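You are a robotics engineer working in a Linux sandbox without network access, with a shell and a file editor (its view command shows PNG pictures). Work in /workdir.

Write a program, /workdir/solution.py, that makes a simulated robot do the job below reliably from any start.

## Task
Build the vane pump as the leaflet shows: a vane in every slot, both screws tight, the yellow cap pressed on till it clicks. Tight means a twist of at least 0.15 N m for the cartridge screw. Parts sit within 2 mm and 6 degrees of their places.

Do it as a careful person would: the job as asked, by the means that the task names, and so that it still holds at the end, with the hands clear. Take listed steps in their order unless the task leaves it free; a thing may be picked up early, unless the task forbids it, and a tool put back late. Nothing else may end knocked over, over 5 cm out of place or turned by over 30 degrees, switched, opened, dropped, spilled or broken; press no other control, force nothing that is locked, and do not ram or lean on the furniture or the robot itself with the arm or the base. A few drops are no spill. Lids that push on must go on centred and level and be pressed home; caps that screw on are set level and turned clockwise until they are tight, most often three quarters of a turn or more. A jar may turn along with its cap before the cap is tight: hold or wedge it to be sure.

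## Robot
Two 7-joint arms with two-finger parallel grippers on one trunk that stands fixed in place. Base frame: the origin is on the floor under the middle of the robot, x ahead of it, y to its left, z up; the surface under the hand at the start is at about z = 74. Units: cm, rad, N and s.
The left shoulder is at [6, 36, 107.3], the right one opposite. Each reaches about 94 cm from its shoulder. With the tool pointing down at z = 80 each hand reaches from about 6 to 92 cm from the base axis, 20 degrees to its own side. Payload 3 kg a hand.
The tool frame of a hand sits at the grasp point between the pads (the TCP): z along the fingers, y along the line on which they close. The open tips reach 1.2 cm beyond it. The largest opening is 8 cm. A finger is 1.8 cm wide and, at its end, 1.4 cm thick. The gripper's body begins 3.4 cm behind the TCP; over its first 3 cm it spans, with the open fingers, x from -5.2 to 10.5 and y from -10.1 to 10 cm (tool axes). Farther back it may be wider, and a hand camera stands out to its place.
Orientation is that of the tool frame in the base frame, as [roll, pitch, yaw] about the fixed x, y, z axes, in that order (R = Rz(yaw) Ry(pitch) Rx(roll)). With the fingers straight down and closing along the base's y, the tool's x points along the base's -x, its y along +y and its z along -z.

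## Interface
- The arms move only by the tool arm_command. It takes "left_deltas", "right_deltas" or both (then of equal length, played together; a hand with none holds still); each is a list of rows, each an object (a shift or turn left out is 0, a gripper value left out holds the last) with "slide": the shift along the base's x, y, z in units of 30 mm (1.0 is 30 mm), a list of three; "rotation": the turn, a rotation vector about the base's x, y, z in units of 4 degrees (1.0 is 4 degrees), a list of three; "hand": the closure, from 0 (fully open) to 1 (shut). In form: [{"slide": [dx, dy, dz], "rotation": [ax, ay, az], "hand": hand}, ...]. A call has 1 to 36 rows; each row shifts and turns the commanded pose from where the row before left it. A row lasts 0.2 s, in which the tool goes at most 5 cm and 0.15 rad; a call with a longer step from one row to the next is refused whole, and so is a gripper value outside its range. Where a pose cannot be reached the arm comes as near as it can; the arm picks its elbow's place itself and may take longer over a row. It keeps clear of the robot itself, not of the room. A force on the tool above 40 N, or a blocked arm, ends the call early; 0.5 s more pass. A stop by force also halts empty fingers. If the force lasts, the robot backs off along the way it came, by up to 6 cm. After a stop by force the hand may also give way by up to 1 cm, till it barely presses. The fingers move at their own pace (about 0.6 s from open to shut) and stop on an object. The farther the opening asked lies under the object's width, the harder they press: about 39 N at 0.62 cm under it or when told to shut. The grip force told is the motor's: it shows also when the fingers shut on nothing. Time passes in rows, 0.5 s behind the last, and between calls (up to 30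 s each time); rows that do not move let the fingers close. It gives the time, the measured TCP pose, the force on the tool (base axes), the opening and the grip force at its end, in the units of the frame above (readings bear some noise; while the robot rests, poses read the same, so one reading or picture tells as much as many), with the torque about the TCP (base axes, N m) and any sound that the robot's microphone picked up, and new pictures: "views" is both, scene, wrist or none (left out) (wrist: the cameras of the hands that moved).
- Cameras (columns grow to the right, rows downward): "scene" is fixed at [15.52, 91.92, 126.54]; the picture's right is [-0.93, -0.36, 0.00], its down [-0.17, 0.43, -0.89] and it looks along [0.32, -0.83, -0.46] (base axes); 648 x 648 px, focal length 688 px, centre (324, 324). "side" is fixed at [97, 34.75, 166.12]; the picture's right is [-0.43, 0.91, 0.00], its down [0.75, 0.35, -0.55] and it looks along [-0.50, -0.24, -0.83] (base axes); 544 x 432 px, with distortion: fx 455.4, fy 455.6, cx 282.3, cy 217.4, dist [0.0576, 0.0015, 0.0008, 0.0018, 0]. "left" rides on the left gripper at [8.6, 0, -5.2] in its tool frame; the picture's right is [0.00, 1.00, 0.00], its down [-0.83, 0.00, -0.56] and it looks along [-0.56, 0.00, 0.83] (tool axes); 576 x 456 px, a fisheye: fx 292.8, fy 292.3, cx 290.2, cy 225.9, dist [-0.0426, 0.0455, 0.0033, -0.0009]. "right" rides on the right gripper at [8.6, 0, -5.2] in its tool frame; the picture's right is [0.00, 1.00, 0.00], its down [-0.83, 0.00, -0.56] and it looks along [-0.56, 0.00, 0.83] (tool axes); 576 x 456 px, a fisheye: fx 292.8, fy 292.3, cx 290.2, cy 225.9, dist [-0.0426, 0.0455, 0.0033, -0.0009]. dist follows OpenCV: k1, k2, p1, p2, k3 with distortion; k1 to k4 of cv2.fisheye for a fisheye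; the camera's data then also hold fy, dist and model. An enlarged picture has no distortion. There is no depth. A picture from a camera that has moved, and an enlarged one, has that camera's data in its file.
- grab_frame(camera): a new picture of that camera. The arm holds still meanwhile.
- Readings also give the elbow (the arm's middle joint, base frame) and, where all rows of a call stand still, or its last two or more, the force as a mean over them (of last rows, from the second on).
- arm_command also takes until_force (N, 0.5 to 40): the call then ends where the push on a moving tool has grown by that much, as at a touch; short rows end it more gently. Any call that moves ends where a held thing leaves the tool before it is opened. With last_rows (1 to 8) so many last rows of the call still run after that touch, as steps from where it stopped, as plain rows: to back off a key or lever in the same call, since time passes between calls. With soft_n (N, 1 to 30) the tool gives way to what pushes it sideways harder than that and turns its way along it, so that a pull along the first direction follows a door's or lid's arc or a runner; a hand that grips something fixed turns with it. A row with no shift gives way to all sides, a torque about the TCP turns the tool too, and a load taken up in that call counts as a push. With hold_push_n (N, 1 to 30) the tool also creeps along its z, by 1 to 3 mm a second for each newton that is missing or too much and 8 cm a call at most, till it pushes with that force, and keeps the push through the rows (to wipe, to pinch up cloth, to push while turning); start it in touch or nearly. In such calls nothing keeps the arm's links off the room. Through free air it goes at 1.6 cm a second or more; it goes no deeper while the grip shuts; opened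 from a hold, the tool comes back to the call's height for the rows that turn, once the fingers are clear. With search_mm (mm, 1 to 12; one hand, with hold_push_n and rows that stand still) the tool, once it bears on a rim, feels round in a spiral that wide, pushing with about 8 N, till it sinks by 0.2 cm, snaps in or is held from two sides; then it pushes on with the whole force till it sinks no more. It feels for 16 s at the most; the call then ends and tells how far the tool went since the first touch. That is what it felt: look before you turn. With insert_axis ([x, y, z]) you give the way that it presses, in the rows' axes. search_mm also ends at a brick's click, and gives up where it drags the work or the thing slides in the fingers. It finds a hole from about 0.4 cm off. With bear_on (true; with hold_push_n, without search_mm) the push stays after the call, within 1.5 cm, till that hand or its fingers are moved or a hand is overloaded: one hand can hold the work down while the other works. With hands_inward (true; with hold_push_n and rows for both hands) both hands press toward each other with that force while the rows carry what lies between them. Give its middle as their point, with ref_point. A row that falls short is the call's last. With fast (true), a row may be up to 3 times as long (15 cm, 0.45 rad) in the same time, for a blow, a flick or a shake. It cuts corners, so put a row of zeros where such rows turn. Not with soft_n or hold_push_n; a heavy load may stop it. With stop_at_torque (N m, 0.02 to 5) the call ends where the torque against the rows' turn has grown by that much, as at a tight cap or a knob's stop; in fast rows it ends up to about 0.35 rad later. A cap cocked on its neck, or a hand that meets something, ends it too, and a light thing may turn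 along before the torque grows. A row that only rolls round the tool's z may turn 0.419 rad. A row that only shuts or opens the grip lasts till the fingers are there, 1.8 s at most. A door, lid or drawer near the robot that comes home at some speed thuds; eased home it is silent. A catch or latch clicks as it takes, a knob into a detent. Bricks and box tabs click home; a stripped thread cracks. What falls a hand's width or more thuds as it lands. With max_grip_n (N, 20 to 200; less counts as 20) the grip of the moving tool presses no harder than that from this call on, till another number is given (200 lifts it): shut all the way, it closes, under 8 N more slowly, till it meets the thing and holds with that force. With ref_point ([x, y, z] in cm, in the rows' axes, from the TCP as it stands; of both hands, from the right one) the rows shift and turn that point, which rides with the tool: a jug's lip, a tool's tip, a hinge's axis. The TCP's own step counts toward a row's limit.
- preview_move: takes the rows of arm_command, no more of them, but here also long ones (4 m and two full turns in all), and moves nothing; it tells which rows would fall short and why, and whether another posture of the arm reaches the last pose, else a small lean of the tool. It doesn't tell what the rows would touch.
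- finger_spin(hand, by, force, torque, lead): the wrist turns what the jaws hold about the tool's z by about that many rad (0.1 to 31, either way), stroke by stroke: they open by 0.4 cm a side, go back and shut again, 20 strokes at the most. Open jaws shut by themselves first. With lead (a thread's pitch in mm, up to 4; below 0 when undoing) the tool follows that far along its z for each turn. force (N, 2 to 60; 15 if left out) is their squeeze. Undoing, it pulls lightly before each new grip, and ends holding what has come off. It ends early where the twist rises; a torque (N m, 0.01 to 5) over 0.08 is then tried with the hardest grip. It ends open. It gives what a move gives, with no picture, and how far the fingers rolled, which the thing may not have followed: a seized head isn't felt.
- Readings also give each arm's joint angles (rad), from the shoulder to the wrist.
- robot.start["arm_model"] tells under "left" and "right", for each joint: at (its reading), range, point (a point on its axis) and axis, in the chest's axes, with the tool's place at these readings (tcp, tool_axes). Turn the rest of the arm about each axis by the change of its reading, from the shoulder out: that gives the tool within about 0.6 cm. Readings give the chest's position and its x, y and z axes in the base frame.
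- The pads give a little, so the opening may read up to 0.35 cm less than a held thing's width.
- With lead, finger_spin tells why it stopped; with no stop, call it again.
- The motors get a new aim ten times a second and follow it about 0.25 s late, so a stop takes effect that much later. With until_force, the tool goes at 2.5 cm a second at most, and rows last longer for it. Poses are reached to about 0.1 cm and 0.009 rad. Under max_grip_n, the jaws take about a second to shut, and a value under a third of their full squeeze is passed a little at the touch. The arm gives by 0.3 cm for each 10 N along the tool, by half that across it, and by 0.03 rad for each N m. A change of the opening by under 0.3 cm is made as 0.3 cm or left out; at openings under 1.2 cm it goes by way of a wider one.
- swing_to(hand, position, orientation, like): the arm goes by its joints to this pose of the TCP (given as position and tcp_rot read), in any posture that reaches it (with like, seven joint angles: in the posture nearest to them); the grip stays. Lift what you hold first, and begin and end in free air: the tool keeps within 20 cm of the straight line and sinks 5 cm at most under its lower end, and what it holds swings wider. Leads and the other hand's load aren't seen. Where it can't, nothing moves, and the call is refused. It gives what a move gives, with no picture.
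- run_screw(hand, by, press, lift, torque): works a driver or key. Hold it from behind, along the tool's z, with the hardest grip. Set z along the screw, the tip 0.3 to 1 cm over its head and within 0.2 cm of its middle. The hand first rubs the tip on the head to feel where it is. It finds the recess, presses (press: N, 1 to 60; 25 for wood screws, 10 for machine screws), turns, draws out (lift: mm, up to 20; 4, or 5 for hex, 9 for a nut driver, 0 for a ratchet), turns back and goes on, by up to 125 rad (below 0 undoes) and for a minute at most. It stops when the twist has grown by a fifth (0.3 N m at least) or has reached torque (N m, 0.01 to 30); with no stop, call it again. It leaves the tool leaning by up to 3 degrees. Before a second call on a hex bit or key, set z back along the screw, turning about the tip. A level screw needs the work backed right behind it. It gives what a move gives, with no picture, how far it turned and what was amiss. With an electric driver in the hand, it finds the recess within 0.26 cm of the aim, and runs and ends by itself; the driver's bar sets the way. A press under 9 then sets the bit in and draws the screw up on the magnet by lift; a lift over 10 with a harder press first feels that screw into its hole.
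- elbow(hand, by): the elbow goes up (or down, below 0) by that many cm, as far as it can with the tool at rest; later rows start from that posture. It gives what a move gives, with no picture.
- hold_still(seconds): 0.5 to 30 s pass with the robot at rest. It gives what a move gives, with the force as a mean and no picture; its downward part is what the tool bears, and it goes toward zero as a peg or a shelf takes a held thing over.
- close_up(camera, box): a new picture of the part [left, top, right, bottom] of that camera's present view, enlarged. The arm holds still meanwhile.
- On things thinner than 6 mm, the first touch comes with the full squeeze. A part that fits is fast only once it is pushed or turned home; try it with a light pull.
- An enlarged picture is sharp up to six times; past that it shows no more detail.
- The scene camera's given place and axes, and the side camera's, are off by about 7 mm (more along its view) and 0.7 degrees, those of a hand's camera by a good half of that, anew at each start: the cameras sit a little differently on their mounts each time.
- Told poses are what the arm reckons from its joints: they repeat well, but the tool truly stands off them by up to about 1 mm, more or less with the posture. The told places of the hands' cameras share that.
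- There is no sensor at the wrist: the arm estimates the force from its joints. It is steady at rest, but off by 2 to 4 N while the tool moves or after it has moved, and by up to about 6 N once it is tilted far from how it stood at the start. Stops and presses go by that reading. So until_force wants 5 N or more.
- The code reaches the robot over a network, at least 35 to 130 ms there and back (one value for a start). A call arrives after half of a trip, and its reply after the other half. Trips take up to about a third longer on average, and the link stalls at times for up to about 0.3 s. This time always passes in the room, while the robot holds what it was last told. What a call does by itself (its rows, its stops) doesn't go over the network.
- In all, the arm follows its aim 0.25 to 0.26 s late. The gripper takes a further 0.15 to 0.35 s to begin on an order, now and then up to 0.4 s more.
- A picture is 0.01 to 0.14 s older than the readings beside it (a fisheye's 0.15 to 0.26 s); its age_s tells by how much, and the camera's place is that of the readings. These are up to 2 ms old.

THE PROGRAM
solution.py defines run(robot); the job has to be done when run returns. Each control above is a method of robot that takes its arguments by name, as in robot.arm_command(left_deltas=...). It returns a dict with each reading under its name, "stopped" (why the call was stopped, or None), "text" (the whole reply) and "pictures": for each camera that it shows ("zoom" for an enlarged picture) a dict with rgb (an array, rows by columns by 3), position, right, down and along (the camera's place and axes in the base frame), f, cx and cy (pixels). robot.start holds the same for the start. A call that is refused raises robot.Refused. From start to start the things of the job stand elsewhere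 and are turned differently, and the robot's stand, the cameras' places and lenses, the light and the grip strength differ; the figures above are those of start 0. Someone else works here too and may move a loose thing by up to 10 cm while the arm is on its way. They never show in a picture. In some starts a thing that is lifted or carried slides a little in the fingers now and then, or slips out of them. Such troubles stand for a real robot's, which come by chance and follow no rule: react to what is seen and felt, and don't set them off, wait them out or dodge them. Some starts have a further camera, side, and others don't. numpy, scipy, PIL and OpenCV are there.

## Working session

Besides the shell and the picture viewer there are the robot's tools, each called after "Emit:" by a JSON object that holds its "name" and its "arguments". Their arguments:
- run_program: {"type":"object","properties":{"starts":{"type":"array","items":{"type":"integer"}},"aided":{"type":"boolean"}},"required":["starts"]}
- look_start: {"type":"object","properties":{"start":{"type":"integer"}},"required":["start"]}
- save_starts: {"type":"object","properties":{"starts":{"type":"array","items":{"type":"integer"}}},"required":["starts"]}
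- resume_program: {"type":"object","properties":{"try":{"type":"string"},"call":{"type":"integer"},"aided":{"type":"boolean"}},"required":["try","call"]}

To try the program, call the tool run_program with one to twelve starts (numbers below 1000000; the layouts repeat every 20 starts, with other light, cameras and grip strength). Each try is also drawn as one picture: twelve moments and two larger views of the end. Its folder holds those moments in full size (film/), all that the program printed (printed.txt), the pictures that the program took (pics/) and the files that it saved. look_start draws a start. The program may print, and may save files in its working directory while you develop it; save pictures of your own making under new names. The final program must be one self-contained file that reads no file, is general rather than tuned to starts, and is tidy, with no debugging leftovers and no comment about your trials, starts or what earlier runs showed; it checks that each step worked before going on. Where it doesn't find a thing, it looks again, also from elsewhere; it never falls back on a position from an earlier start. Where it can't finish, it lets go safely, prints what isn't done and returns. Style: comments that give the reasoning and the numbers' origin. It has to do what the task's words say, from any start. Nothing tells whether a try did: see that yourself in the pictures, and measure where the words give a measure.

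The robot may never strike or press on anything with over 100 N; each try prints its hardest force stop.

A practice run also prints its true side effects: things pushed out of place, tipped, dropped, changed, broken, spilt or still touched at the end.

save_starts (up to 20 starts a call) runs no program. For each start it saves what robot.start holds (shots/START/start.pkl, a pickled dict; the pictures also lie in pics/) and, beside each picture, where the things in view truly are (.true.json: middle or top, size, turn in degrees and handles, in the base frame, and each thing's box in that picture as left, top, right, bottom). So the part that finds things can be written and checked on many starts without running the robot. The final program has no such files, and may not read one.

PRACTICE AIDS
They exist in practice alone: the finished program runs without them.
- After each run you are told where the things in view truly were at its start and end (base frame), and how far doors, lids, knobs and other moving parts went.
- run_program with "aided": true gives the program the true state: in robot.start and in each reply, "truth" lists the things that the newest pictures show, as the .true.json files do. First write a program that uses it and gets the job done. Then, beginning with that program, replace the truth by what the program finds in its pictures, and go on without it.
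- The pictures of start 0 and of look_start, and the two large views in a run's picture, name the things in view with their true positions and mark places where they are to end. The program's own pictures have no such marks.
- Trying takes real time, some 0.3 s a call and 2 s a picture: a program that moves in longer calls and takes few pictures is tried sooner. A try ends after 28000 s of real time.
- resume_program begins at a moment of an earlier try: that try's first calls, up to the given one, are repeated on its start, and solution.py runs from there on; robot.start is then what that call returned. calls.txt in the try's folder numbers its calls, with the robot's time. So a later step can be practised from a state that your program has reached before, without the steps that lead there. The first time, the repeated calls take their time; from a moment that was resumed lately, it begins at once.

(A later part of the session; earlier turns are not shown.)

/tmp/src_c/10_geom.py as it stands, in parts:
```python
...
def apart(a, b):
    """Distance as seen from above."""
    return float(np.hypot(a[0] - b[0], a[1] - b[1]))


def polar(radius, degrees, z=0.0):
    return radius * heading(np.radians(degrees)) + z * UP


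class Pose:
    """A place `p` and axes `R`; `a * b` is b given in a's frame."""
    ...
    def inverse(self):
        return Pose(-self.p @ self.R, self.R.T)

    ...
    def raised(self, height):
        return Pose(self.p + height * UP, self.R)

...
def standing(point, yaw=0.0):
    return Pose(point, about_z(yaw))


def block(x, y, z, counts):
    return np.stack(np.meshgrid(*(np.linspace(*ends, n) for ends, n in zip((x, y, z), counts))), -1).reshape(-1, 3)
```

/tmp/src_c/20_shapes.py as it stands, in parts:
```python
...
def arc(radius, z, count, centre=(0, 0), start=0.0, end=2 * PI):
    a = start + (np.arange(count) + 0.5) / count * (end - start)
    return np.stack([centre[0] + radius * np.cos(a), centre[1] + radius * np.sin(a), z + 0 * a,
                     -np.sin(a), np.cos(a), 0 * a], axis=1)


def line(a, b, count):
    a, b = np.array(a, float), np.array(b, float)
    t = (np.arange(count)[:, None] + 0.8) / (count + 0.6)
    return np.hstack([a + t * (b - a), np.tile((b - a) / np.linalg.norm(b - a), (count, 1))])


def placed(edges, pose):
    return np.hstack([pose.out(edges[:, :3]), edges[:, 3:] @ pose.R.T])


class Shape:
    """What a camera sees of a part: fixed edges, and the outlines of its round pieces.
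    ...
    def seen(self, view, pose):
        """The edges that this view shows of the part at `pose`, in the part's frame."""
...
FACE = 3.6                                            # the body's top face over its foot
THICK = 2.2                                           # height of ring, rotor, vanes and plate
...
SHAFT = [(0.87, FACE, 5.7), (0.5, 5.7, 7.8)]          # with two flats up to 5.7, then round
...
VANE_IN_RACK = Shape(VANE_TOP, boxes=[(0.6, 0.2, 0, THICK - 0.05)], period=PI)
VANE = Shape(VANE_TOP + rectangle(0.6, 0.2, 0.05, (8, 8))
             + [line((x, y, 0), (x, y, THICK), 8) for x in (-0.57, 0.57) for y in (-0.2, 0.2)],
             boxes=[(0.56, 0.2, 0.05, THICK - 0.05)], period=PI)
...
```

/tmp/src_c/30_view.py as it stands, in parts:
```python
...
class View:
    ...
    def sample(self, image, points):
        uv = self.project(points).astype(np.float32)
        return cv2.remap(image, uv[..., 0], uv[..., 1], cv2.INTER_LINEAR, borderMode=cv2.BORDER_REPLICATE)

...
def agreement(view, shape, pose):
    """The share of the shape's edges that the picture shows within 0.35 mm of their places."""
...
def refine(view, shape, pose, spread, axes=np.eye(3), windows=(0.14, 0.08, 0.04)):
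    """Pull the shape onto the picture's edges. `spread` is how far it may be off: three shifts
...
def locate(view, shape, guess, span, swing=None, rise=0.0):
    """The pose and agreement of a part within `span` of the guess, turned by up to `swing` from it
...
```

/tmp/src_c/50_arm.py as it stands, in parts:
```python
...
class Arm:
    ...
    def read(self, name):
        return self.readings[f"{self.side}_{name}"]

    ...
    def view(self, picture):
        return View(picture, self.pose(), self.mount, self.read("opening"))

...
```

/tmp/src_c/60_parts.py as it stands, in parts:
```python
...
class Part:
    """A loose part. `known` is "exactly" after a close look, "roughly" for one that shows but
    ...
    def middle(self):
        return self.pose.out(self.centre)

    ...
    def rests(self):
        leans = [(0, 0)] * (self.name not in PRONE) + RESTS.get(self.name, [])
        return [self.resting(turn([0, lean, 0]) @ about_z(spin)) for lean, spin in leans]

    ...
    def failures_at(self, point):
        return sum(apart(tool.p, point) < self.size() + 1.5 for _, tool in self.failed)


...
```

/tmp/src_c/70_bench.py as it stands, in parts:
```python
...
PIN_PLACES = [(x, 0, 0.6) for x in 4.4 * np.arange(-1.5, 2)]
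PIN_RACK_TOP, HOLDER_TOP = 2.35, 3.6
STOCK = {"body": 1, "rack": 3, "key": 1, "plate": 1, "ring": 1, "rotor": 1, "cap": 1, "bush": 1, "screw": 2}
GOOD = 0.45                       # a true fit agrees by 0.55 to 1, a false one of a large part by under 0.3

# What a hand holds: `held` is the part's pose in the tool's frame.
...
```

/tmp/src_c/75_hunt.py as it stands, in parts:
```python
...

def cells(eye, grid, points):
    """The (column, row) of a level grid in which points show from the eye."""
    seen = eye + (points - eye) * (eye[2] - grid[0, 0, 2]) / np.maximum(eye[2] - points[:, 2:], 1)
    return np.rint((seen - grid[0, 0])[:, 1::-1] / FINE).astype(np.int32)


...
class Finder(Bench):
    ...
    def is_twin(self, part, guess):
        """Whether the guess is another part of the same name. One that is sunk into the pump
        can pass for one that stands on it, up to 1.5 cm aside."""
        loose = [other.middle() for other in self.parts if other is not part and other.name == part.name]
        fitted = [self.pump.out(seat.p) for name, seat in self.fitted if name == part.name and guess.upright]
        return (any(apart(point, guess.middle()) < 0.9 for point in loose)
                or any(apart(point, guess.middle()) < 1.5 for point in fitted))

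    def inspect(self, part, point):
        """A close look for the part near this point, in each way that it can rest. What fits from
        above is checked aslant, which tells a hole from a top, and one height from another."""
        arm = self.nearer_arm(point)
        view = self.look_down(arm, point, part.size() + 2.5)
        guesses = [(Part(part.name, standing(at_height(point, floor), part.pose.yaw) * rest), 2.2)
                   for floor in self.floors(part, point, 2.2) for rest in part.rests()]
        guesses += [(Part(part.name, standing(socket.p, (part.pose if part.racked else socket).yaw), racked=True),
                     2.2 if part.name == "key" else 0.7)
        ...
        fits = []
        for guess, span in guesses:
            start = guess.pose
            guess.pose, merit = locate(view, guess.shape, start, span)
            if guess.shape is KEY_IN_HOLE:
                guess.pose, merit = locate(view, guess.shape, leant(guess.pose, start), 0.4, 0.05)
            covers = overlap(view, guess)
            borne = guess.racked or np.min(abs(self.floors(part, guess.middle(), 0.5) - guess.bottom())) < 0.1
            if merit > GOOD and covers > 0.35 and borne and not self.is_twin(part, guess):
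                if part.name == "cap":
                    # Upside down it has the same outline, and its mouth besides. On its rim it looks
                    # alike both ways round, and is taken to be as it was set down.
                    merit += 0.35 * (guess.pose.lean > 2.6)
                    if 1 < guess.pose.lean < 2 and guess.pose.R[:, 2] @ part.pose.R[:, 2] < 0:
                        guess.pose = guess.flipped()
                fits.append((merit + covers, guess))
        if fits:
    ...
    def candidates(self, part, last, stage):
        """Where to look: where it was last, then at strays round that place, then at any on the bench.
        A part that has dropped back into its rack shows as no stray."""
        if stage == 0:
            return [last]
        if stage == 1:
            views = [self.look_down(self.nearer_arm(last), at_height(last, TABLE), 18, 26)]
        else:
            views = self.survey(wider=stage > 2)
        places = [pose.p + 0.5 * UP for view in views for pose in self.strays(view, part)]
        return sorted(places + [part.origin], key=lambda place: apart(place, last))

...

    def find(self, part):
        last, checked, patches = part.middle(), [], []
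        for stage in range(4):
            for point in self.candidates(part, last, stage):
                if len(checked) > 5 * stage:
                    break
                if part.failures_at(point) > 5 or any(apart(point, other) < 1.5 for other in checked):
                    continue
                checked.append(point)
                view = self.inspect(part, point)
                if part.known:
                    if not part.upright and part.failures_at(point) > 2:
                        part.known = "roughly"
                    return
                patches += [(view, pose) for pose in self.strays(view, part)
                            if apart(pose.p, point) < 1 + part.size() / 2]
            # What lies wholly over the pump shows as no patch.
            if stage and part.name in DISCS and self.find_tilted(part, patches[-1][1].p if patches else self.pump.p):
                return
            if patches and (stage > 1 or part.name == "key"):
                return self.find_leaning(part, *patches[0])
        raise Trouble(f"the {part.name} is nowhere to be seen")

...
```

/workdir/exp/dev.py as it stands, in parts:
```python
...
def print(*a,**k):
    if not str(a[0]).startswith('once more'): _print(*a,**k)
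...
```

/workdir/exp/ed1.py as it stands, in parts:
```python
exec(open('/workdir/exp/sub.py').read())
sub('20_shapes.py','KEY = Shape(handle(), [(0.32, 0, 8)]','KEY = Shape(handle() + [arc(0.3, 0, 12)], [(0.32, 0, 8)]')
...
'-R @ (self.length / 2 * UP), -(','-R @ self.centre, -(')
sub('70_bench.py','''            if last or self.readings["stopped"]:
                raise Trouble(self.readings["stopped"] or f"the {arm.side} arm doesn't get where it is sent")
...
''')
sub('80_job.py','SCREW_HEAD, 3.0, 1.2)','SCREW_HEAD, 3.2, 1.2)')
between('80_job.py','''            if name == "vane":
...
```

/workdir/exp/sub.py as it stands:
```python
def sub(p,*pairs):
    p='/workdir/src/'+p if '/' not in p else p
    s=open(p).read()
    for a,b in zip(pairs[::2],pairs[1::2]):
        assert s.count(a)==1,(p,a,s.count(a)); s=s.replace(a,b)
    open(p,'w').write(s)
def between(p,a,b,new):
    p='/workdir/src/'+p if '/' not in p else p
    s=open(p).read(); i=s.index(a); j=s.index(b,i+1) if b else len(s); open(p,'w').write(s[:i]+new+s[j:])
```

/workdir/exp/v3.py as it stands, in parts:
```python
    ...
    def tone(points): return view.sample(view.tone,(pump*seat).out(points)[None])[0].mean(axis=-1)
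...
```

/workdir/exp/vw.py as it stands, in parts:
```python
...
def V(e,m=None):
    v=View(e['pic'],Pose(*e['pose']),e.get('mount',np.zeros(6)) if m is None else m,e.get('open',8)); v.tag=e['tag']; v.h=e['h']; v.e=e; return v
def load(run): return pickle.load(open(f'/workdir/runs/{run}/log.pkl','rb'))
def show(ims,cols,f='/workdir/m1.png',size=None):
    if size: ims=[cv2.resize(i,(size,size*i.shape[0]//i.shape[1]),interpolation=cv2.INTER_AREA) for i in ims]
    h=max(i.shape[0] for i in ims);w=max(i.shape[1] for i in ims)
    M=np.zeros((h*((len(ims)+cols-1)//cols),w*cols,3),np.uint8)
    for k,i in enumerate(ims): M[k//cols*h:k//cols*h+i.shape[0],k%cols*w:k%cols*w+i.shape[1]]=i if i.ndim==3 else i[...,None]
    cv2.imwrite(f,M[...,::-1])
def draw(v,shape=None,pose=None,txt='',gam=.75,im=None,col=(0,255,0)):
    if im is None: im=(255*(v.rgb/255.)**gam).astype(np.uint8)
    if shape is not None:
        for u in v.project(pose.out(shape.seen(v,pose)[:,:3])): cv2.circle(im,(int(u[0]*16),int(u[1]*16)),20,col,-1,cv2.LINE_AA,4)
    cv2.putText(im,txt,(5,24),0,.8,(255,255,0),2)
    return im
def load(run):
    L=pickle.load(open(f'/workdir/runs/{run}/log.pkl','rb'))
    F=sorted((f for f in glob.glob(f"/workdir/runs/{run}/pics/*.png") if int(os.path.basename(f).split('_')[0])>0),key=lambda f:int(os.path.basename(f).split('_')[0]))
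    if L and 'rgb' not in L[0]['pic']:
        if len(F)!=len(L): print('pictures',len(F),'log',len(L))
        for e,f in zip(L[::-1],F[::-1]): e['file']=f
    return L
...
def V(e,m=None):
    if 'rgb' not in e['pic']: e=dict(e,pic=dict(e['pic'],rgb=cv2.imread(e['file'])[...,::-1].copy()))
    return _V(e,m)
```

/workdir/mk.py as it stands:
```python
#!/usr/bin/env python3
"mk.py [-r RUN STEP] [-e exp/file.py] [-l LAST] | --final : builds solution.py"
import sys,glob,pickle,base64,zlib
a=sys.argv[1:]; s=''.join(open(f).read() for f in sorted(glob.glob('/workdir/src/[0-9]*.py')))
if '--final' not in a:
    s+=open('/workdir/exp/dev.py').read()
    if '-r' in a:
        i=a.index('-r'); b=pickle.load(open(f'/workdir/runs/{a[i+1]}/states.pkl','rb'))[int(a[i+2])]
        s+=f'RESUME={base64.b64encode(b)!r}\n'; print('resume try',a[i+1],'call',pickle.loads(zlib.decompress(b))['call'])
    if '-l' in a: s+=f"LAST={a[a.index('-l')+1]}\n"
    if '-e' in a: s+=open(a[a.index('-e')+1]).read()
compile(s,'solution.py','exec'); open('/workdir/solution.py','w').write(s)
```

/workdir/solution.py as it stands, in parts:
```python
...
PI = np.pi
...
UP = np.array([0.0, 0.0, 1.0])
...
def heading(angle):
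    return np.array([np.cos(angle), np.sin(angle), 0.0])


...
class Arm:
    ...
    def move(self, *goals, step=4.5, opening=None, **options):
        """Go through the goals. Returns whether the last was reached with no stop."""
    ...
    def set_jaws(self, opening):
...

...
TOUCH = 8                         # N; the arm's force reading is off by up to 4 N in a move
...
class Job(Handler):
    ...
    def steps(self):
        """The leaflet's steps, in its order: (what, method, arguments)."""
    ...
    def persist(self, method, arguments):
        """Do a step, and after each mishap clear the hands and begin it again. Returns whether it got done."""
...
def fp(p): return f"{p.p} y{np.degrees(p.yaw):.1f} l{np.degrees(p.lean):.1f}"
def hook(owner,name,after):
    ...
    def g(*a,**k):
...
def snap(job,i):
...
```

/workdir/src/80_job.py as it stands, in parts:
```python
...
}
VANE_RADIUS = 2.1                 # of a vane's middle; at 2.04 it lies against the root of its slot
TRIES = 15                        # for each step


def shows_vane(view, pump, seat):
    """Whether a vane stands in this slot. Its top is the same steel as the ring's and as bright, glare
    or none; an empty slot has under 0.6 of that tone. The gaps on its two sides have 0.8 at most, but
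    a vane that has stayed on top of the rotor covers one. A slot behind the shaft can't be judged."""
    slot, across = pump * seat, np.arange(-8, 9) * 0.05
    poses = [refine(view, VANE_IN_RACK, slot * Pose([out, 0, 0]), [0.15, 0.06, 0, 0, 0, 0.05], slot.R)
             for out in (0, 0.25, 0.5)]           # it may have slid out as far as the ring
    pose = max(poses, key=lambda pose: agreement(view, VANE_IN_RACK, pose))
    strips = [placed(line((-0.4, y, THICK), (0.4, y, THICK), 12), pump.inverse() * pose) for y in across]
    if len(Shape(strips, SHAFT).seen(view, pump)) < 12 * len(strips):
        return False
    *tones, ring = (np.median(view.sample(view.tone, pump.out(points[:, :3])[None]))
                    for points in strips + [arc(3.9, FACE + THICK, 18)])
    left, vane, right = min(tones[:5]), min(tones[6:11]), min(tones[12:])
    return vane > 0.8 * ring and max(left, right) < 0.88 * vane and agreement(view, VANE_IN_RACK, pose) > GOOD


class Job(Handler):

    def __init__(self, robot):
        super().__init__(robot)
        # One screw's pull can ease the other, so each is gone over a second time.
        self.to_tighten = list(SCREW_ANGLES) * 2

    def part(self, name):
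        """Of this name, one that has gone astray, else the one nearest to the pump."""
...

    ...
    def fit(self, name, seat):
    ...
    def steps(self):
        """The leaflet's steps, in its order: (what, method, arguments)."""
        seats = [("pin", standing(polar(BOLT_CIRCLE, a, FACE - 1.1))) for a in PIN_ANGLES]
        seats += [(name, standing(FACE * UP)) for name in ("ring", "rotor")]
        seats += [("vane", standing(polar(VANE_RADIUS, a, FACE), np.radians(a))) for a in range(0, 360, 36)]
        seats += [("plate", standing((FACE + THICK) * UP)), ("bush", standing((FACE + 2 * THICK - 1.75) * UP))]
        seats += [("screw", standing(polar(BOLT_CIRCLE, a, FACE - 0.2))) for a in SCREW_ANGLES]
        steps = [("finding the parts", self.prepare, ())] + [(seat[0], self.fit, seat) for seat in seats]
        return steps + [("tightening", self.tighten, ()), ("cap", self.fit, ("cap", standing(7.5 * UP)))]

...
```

View /workdir/m1.png

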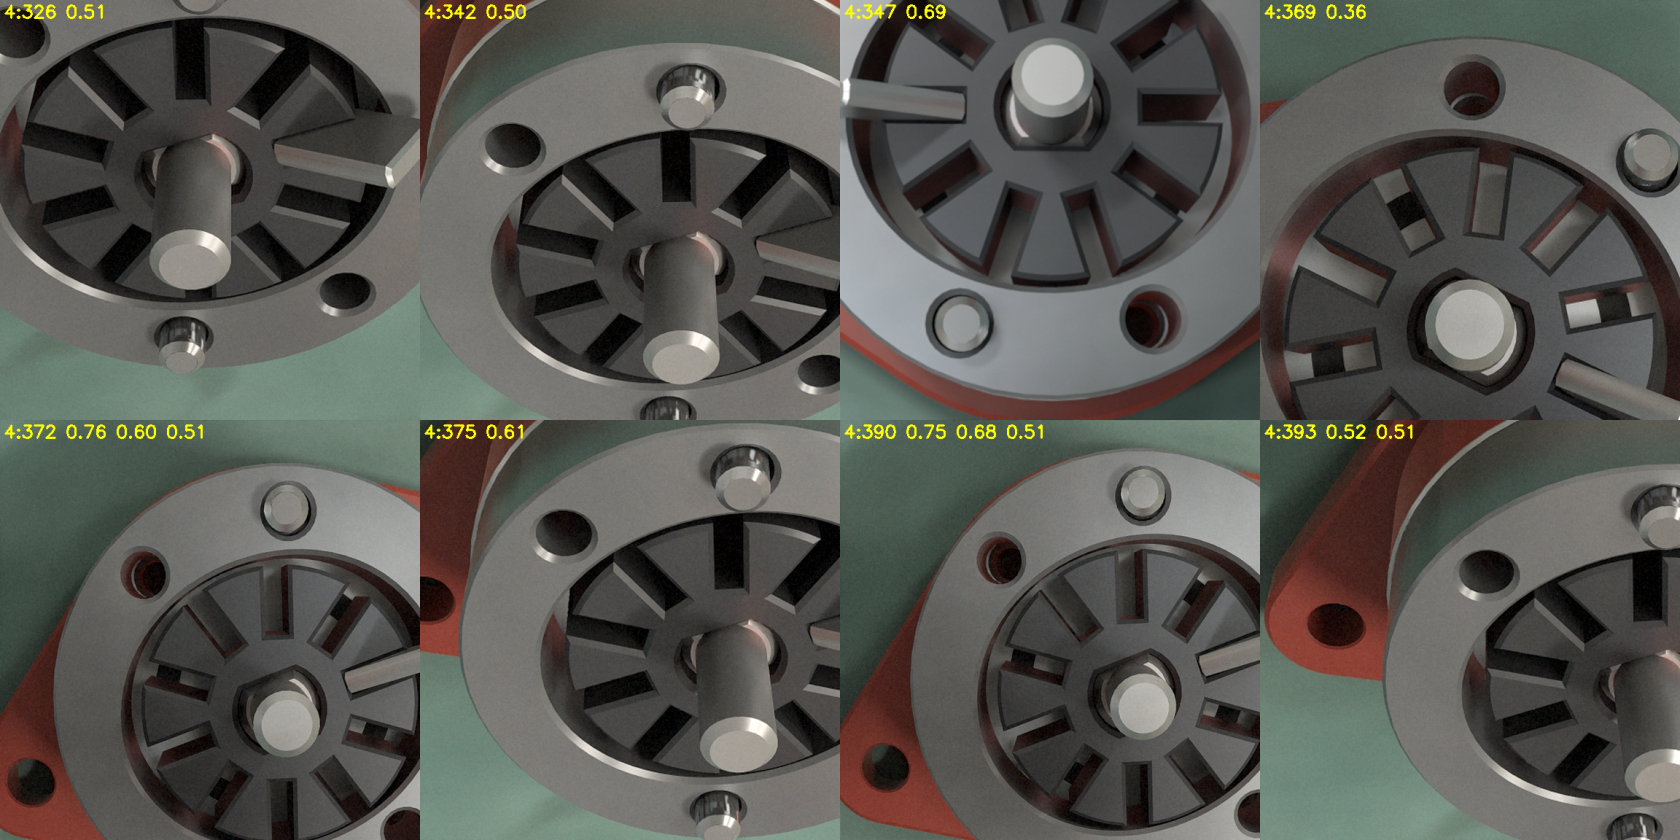

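```bash
cd /workdir; python3 - <<'E'
exec(open('/workdir/exp/sub.py').read())
sub('75_hunt.py',
'''def cells(eye, grid, points):''','''def steel_tone(view, pump):
    """The tone of the ring's top. A vane is of the same steel, and as bright on top, glare or none."""
    return np.median(view.sample(view.tone, pump.out(arc(3.9, FACE + THICK, 18)[:, :3])[None]))


def cells(eye, grid, points):''',
'''    def inspect(self, part, point):''','''    def is_phantom(self, view, guess):
        """Whether the guess is a vane on the pump that isn't bright all over. Among the rotor's slots,
        its edges find a fit nearly anywhere."""
        if guess.name != "vane" or apart(guess.middle(), self.pump.p) > 4.5:
            return False
        inside = guess.pose.out(block((-0.42, 0.42), (-0.08, 0.08), (0.2, THICK - 0.2), (5, 3, 9)))
        tones = view.sample(view.tone, inside[None, inside[:, 2] > inside[:, 2].max() - 0.05]).mean(axis=2)
        return np.percentile(tones, 10) < 0.8 * steel_tone(view, self.pump)

    def inspect(self, part, point):''',
'''            if merit > GOOD and covers > 0.35 and borne and not self.is_twin(part, guess):''',
'''            if merit > GOOD and covers > 0.35 and borne and not (self.is_twin(part, guess)
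                                                                 or self.is_phantom(view, guess)):''',
'''        A part that has dropped back into its rack shows as no stray."""''',
'''        A part that has dropped back into its rack shows as no stray, nor does a vane on the pump."""''',
'''        return sorted(places + [part.origin], key=lambda place: apart(place, last))''',
'''        places = sorted(places + [part.origin], key=lambda place: apart(place, last))
        return places + [self.pump.out(polar(2.4, a, FACE + THICK)) for a in (0, 90, 180, 270) if part.name == "vane"]''',
'''    def find(self, part):''','''    def guess_tipped(self, part, point):
        """A vane that was lost over a slot may have tipped over in it. However it leans there,
        jaws that shut across the slot take it."""
        slot = min((self.pump * seat for seat in VANE_SEATS), key=lambda slot: apart(slot.p, point))
        if apart(slot.p, point) < 1.5 and part.failures_at(point) < 3:
            part.pose, part.racked, part.known = slot.raised(1), False, "roughly"
        return bool(part.known)

    def find(self, part):''',
'''            if patches and (stage > 1 or part.name == "key"):''','''            if stage and part.name == "vane" and not patches and self.guess_tipped(part, last):
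                return
            if patches and (stage > 1 or part.name == "key"):''')
sub('70_bench.py','''PIN_RACK_TOP, HOLDER_TOP = 2.35, 3.6
''','''PIN_RACK_TOP, HOLDER_TOP = 2.35, 3.6
VANE_RADIUS = 2.1                 # of a vane's middle in the pump; at 2.04 it lies against the root of its slot
VANE_SEATS = [standing(polar(VANE_RADIUS, a, FACE), np.radians(a)) for a in range(0, 360, 36)]
''')
sub('80_job.py','''VANE_RADIUS = 2.1                 # of a vane's middle; at 2.04 it lies against the root of its slot
''','',
'''[("vane", standing(polar(VANE_RADIUS, a, FACE), np.radians(a))) for a in range(0, 360, 36)]''','''[("vane", seat) for seat in VANE_SEATS]''')
between('80_job.py','def shows_vane','class Job(Handler)','''def shows_vane(view, pump, seat):
    """Whether a vane stands in this slot. An empty slot has under 0.6 of the steel's tone. The gaps on
    the two sides of a vane have 0.8 at most, but one that has stayed on top of the rotor covers a gap.
    A slot behind the shaft can't be judged."""
    slot, across = pump * seat, np.arange(-8, 9) * 0.05
    poses = [refine(view, VANE_IN_RACK, slot * Pose([out, 0, 0]), [0.15, 0.06, 0, 0, 0, 0.05], slot.R)
             for out in (0, 0.25, 0.5)]           # it may have slid out as far as the ring
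    merit, pose = max(((agreement(view, VANE_IN_RACK, pose), pose) for pose in poses), key=lambda fit: fit[0])
    strips = [placed(line((-0.4, y, THICK), (0.4, y, THICK), 12), pump.inverse() * pose) for y in across]
    if merit < GOOD or len(Shape(strips, SHAFT).seen(view, pump)) < 12 * len(strips):
        return False
    tones = [np.median(view.sample(view.tone, pump.out(strip[:, :3])[None])) for strip in strips]
    left, vane, right = min(tones[:5]), min(tones[6:11]), min(tones[12:])
    return vane > 0.8 * steel_tone(view, pump) and max(left, right) < 0.88 * vane


''')
E
cat > exp/v6.py <<'E'
exec(open('/workdir/exp/vw.py').read())
import io,contextlib
class J: pass
def pumpof(L,n):
    return Pose(*[f for e in L if e['n']<=n for f in e['fits'] if f[0]=='PUMP_WITH_ROTOR' and f[3]>.5][-1][2])
ims=[]
for run,n in [('4',323),('4',339),('4',363),('4',372),('4',390),('16',334),('18',371),('2',449),('2',462),('7',287),('10',220),('10',245),('9',330),('18',321),('16',290),('13',427)]:
    with contextlib.redirect_stdout(io.StringIO()): L=load('044_start'+run)
    e=[e for e in L if e['n']<=n][-1]; v=V(e); j=J(); j.pump=pumpof(L,n); part=Part('vane',Pose()); im=draw(v,txt=f'{run}:{n}'); res=[]
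    for a in (0,90,180,270):
        point=j.pump.out(polar(2.4,a,FACE+THICK))
        for rest in part.rests():
            g=Part('vane',standing(point,0)*rest); g.pose,q=locate(v,g.shape,g.pose,2.2)
            if q>GOOD:
                ph=Finder.is_phantom(j,v,g); res.append((round(q,2),int(ph),part.rests().__len__() and round(g.middle()[2]-79.8,1)))
                if not ph: draw(v,VANE,g.pose,im=im)
    print(run,n,sorted(res,reverse=True)); ims.append(im)
show(ims,4,size=420)
E
timeout 500 python3 exp/v6.py | sed 's/np.float64//g'
```

```text
4 323 [(0.8, 1, (0.6)), (0.69, 1, (0.6)), (0.68, 1, (0.2)), (0.63, 1, (1.1)), (0.62, 1, (0.2)), (0.62, 1, (0.2)), (0.6, 1, (0.6)), (0.58, 1, (0.2)), (0.56, 1, (1.1))]
4 339 [(0.73, 1, (0.2)), (0.72, 1, (0.6)), (0.71, 1, (0.6)), (0.71, 1, (0.2)), (0.67, 1, (1.1)), (0.64, 1, (1.1)), (0.64, 1, (0.2)), (0.63, 1, (1.1)), (0.61, 1, (0.6)), (0.59, 1, (0.6)), (0.56, 1, (0.2)), (0.54, 0, (1.1))]
4 363 [(0.78, 1, (1.1)), (0.74, 1, (1.1)), (0.71, 1, (0.6)), (0.69, 1, (0.6)), (0.67, 1, (0.6)), (0.66, 1, (0.2)), (0.64, 1, (0.2)), (0.58, 0, (0.6)), (0.56, 1, (0.2)), (0.51, 1, (0.2)), (0.5, 1, (1.1))]
4 372 [(0.75, 1, (0.6)), (0.74, 1, (0.2)), (0.7, 1, (1.1)), (0.7, 1, (0.6)), (0.58, 1, (0.2)), (0.57, 1, (0.2)), (0.53, 1, (0.2)), (0.48, 0, (0.6))]
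4 390 [(0.77, 1, (0.6)), (0.68, 1, (1.1)), (0.67, 1, (0.2)), (0.66, 1, (0.6)), (0.65, 1, (0.6)), (0.62, 1, (0.2)), (0.57, 1, (0.2)), (0.54, 1, (0.2)), (0.47, 0, (0.6))]
16 334 [(0.99, 0, (0.2)), (0.94, 0, (0.2)), (0.76, 1, (0.6)), (0.73, 1, (0.6)), (0.71, 1, (0.6)), (0.64, 1, (0.6)), (0.59, 1, (0.2)), (0.58, 1, (0.2)), (0.52, 1, (1.1)), (0.5, 0, (1.1)), (0.47, 1, (1.1)), (0.46, 1, (1.1))]
18 371 [(0.97, 0, (1.2)), (0.97, 0, (1.1)), (0.85, 0, (0.3)), (0.81, 0, (0.2)), (0.68, 1, (0.7)), (0.66, 1, (0.2)), (0.64, 1, (0.2)), (0.63, 1, (0.6)), (0.61, 1, (0.6)), (0.54, 1, (0.6))]
2 449 [(0.98, 0, (1.1)), (0.75, 1, (0.6)), (0.75, 1, (0.6)), (0.67, 1, (0.2)), (0.64, 1, (0.6)), (0.64, 1, (0.6)), (0.62, 1, (0.2)), (0.61, 1, (0.2)), (0.58, 1, (1.1)), (0.56, 1, (0.2)), (0.52, 1, (1.1))]
2 462 [(0.91, 0, (0.2)), (0.85, 0, (0.2)), (0.68, 1, (0.6)), (0.66, 1, (1.1)), (0.6, 1, (0.2)), (0.57, 1, (0.6)), (0.57, 1, (0.6)), (0.51, 1, (1.1)), (0.49, 1, (1.1)), (0.47, 0, (1.1))]
7 287 [(0.89, 0, (0.2)), (0.71, 1, (0.2)), (0.69, 1, (0.6)), (0.67, 0, (0.6)), (0.62, 1, (1.1)), (0.62, 1, (0.2)), (0.58, 1, (1.1)), (0.56, 1, (1.1)), (0.53, 1, (1.1)), (0.51, 1, (0.6)), (0.51, 1, (0.6)), (0.5, 1, (0.2))]
10 220 [(0.99, 0, (0.2)), (0.95, 0, (0.2)), (0.65, 1, (0.6)), (0.62, 1, (0.2)), (0.6, 1, (0.6)), (0.58, 1, (0.6)), (0.57, 1, (1.1)), (0.57, 1, (0.2)), (0.56, 1, (0.6)), (0.53, 1, (1.1)), (0.51, 0, (1.1)), (0.45, 1, (1.1))]
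10 245 [(0.97, 0, (0.2)), (0.96, 0, (0.2)), (0.79, 0, (0.6)), (0.68, 1, (1.1)), (0.64, 1, (1.1)), (0.62, 1, (0.2)), (0.62, 1, (0.2)), (0.61, 1, (0.6)), (0.6, 1, (0.6)), (0.59, 1, (1.1)), (0.57, 1, (0.6)), (0.54, 0, (1.1))]
9 330 [(0.78, 1, (0.2)), (0.73, 0, (0.2)), (0.72, 1, (0.6)), (0.7, 1, (0.2)), (0.65, 1, (0.2)), (0.63, 1, (1.1)), (0.62, 1, (0.6)), (0.59, 1, (0.6)), (0.57, 1, (1.1)), (0.57, 1, (0.6)), (0.47, 0, (1.1)), (0.46, 1, (1.1))]
18 321 [(0.96, 0, (0.3)), (0.95, 0, (0.3)), (0.71, 1, (0.7)), (0.65, 1, (0.7)), (0.62, 1, (0.7)), (0.62, 1, (0.3)), (0.59, 1, (1.2)), (0.58, 1, (0.7)), (0.56, 1, (1.2)), (0.56, 1, (0.3)), (0.54, 1, (1.2)), (0.52, 1, (1.2))]
16 290 [(0.95, 0, (0.2)), (0.72, 1, (0.6)), (0.66, 1, (0.6)), (0.66, 1, (0.2)), (0.66, 1, (0.2)), (0.65, 1, (1.1)), (0.65, 1, (0.2)), (0.64, 1, (0.6)), (0.63, 1, (0.6)), (0.54, 1, (1.1)), (0.5, 0, (1.1))]
13 427 [(0.66, 1, (0.6)), (0.65, 1, (0.2)), (0.64, 1, (1.1)), (0.59, 1, (0.6)), (0.57, 1, (1.1)), (0.57, 1, (0.6)), (0.57, 1, (0.2)), (0.55, 1, (1.1)), (0.54, 1, (0.2)), (0.53, 1, (1.1)), (0.5, 1, (0.2)), (0.49, 1, (0.6))]
```

View /workdir/m1.png

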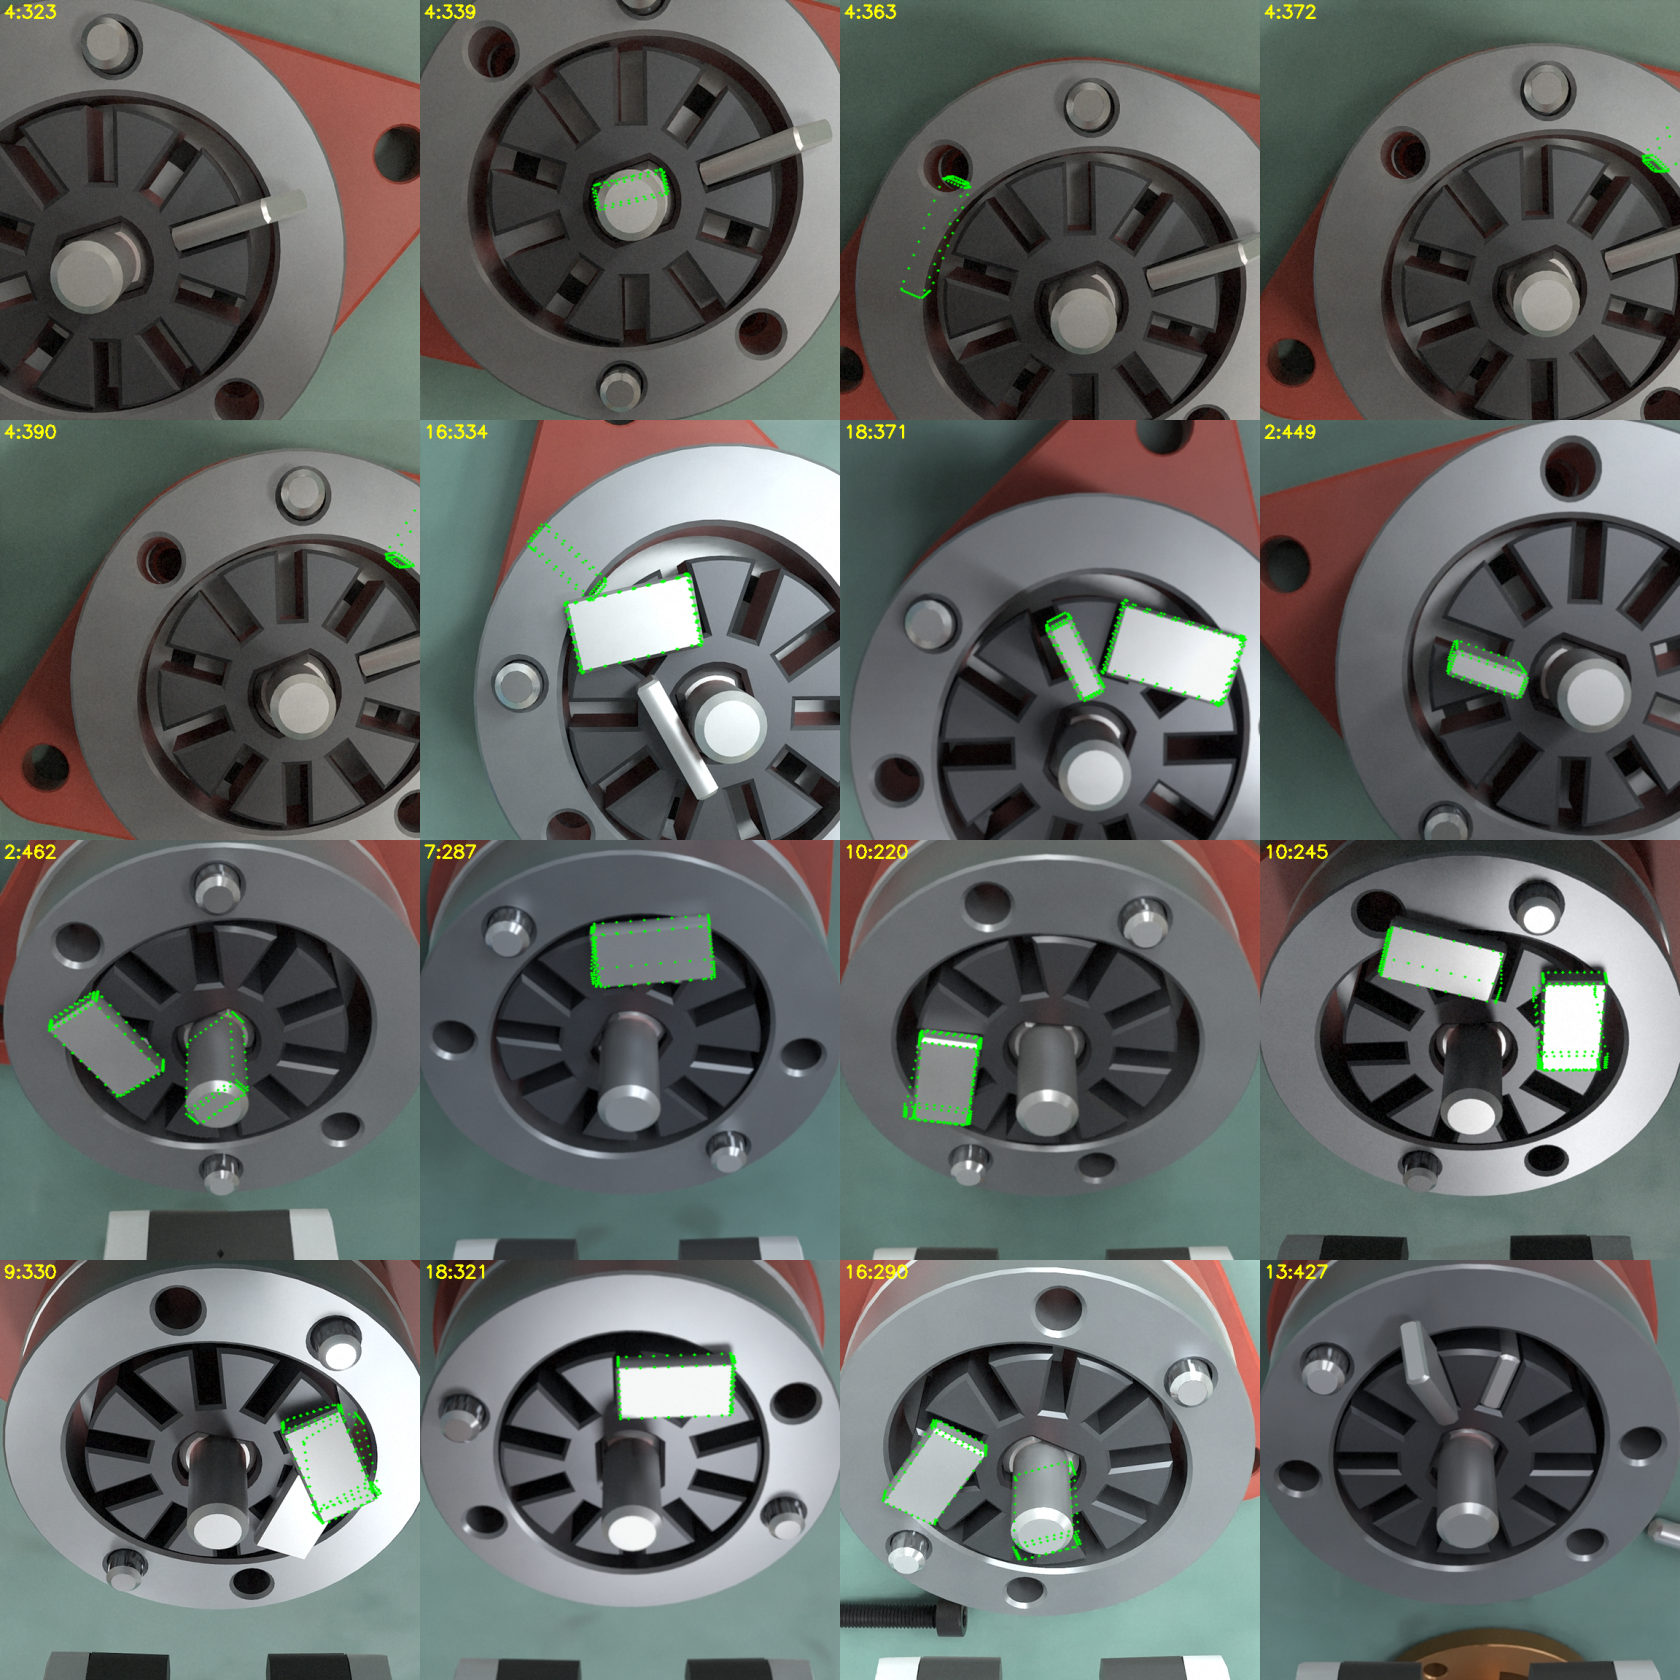

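```bash
cd /workdir; python3 - <<'E'
exec(open('/workdir/exp/sub.py').read())
sub('75_hunt.py',
'''    def is_phantom(self, view, guess):
        """Whether the guess is a vane on the pump that isn't bright all over. Among the rotor's slots,
        its edges find a fit nearly anywhere."""''','''    def is_phantom(self, view, guess, merit):
        """Among the rotor's slots a vane's edges find a fit nearly anywhere. A true one there is bright
        all over its top, and agrees better than the 0.6 that the shaft or the ring's rim give."""''',
'''        return np.percentile(tones, 10) < 0.8 * steel_tone(view, self.pump)''',
'''        return merit < 0.68 or np.percentile(tones, 10) < 0.8 * steel_tone(view, self.pump)''',
'''            if merit > GOOD and covers > 0.35 and borne and not (self.is_twin(part, guess)
                                                                 or self.is_phantom(view, guess)):''',
'''            mistaken = self.is_twin(part, guess) or self.is_phantom(view, guess, merit)
            if merit > GOOD and covers > 0.35 and borne and not mistaken:''')
E
cat > exp/lodge2.py <<'E'
# vanes, ring and plate let go where they first catch, or dropped from over the pump
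hook(Job,'find_lodged',lambda r,j,a,p,s: out(' lodged',p.name,r and fp((j.pump*s).inverse()*r)))
hook(Job,'guess_tipped',lambda r,*a: out(' tipped',r))
N={'ring':1,'vane':0,'plate':1}; RNG=[None]
_lower=Job.lower
def lower(j,tool,entry,lift):
    arm,part,held,w=j.load; RNG[0]=r=RNG[0] or np.random.default_rng(int(abs(j.pump.p[0]*1e4)))
    if N.get(part.name,0)<=0 or apart(tool.p,j.pump.p)>6: return _lower(j,tool,entry,lift)
    N[part.name]-=1
    off=r.uniform(.15,.35)*heading(r.uniform(0,2*PI)); yaw=r.uniform(-.15,.15)
    piv=standing((tool*held).p); t=Pose(off)*piv*standing((0,0,0),yaw)*piv.inverse()*tool
    if part.name=='vane' and r.uniform()<.45:
        arm.move(t.raised(r.uniform(entry+.4,entry+4.5)),step=1); arm.set_jaws(1.3); arm.set_jaws(0); out('DROP vane from',round(arm.pose().p[2]-tool.p[2],1)); return False
    arm.move(t.raised(entry+.4),step=.5,until_force=TOUCH); arm.move(t.raised(lift),step=.25,until_force=TOUCH-1)
    out('DROP',part.name,off,round(yaw,2),'high %.2f'%(arm.pose().p[2]-tool.p[2])); return True
Job.lower=lower
TRIES=7
def EXPERIMENT(job):
    S=job.steps()
    for i in (0,1,2,3,4,5,6,7,15):
        N['vane']=1
        st=S[i]; snap(job,i); out(f'=== step {i}',st[0],f"sim {job.readings['time_s']} real {time.time()-T0:.0f}")
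        if not job.persist(*st[1:]):
            out('GAVE UP'); print('GAVE UP',i,st[0]); break
    out('=== END',f"sim {job.readings['time_s']} real {time.time()-T0:.0f}")
E
./mk.py -e exp/lodge2.py; awk 'length>120' src/*.py; python3 -m pyflakes solution.py 2>/dev/null | head -5
```

```text
(no output)
```

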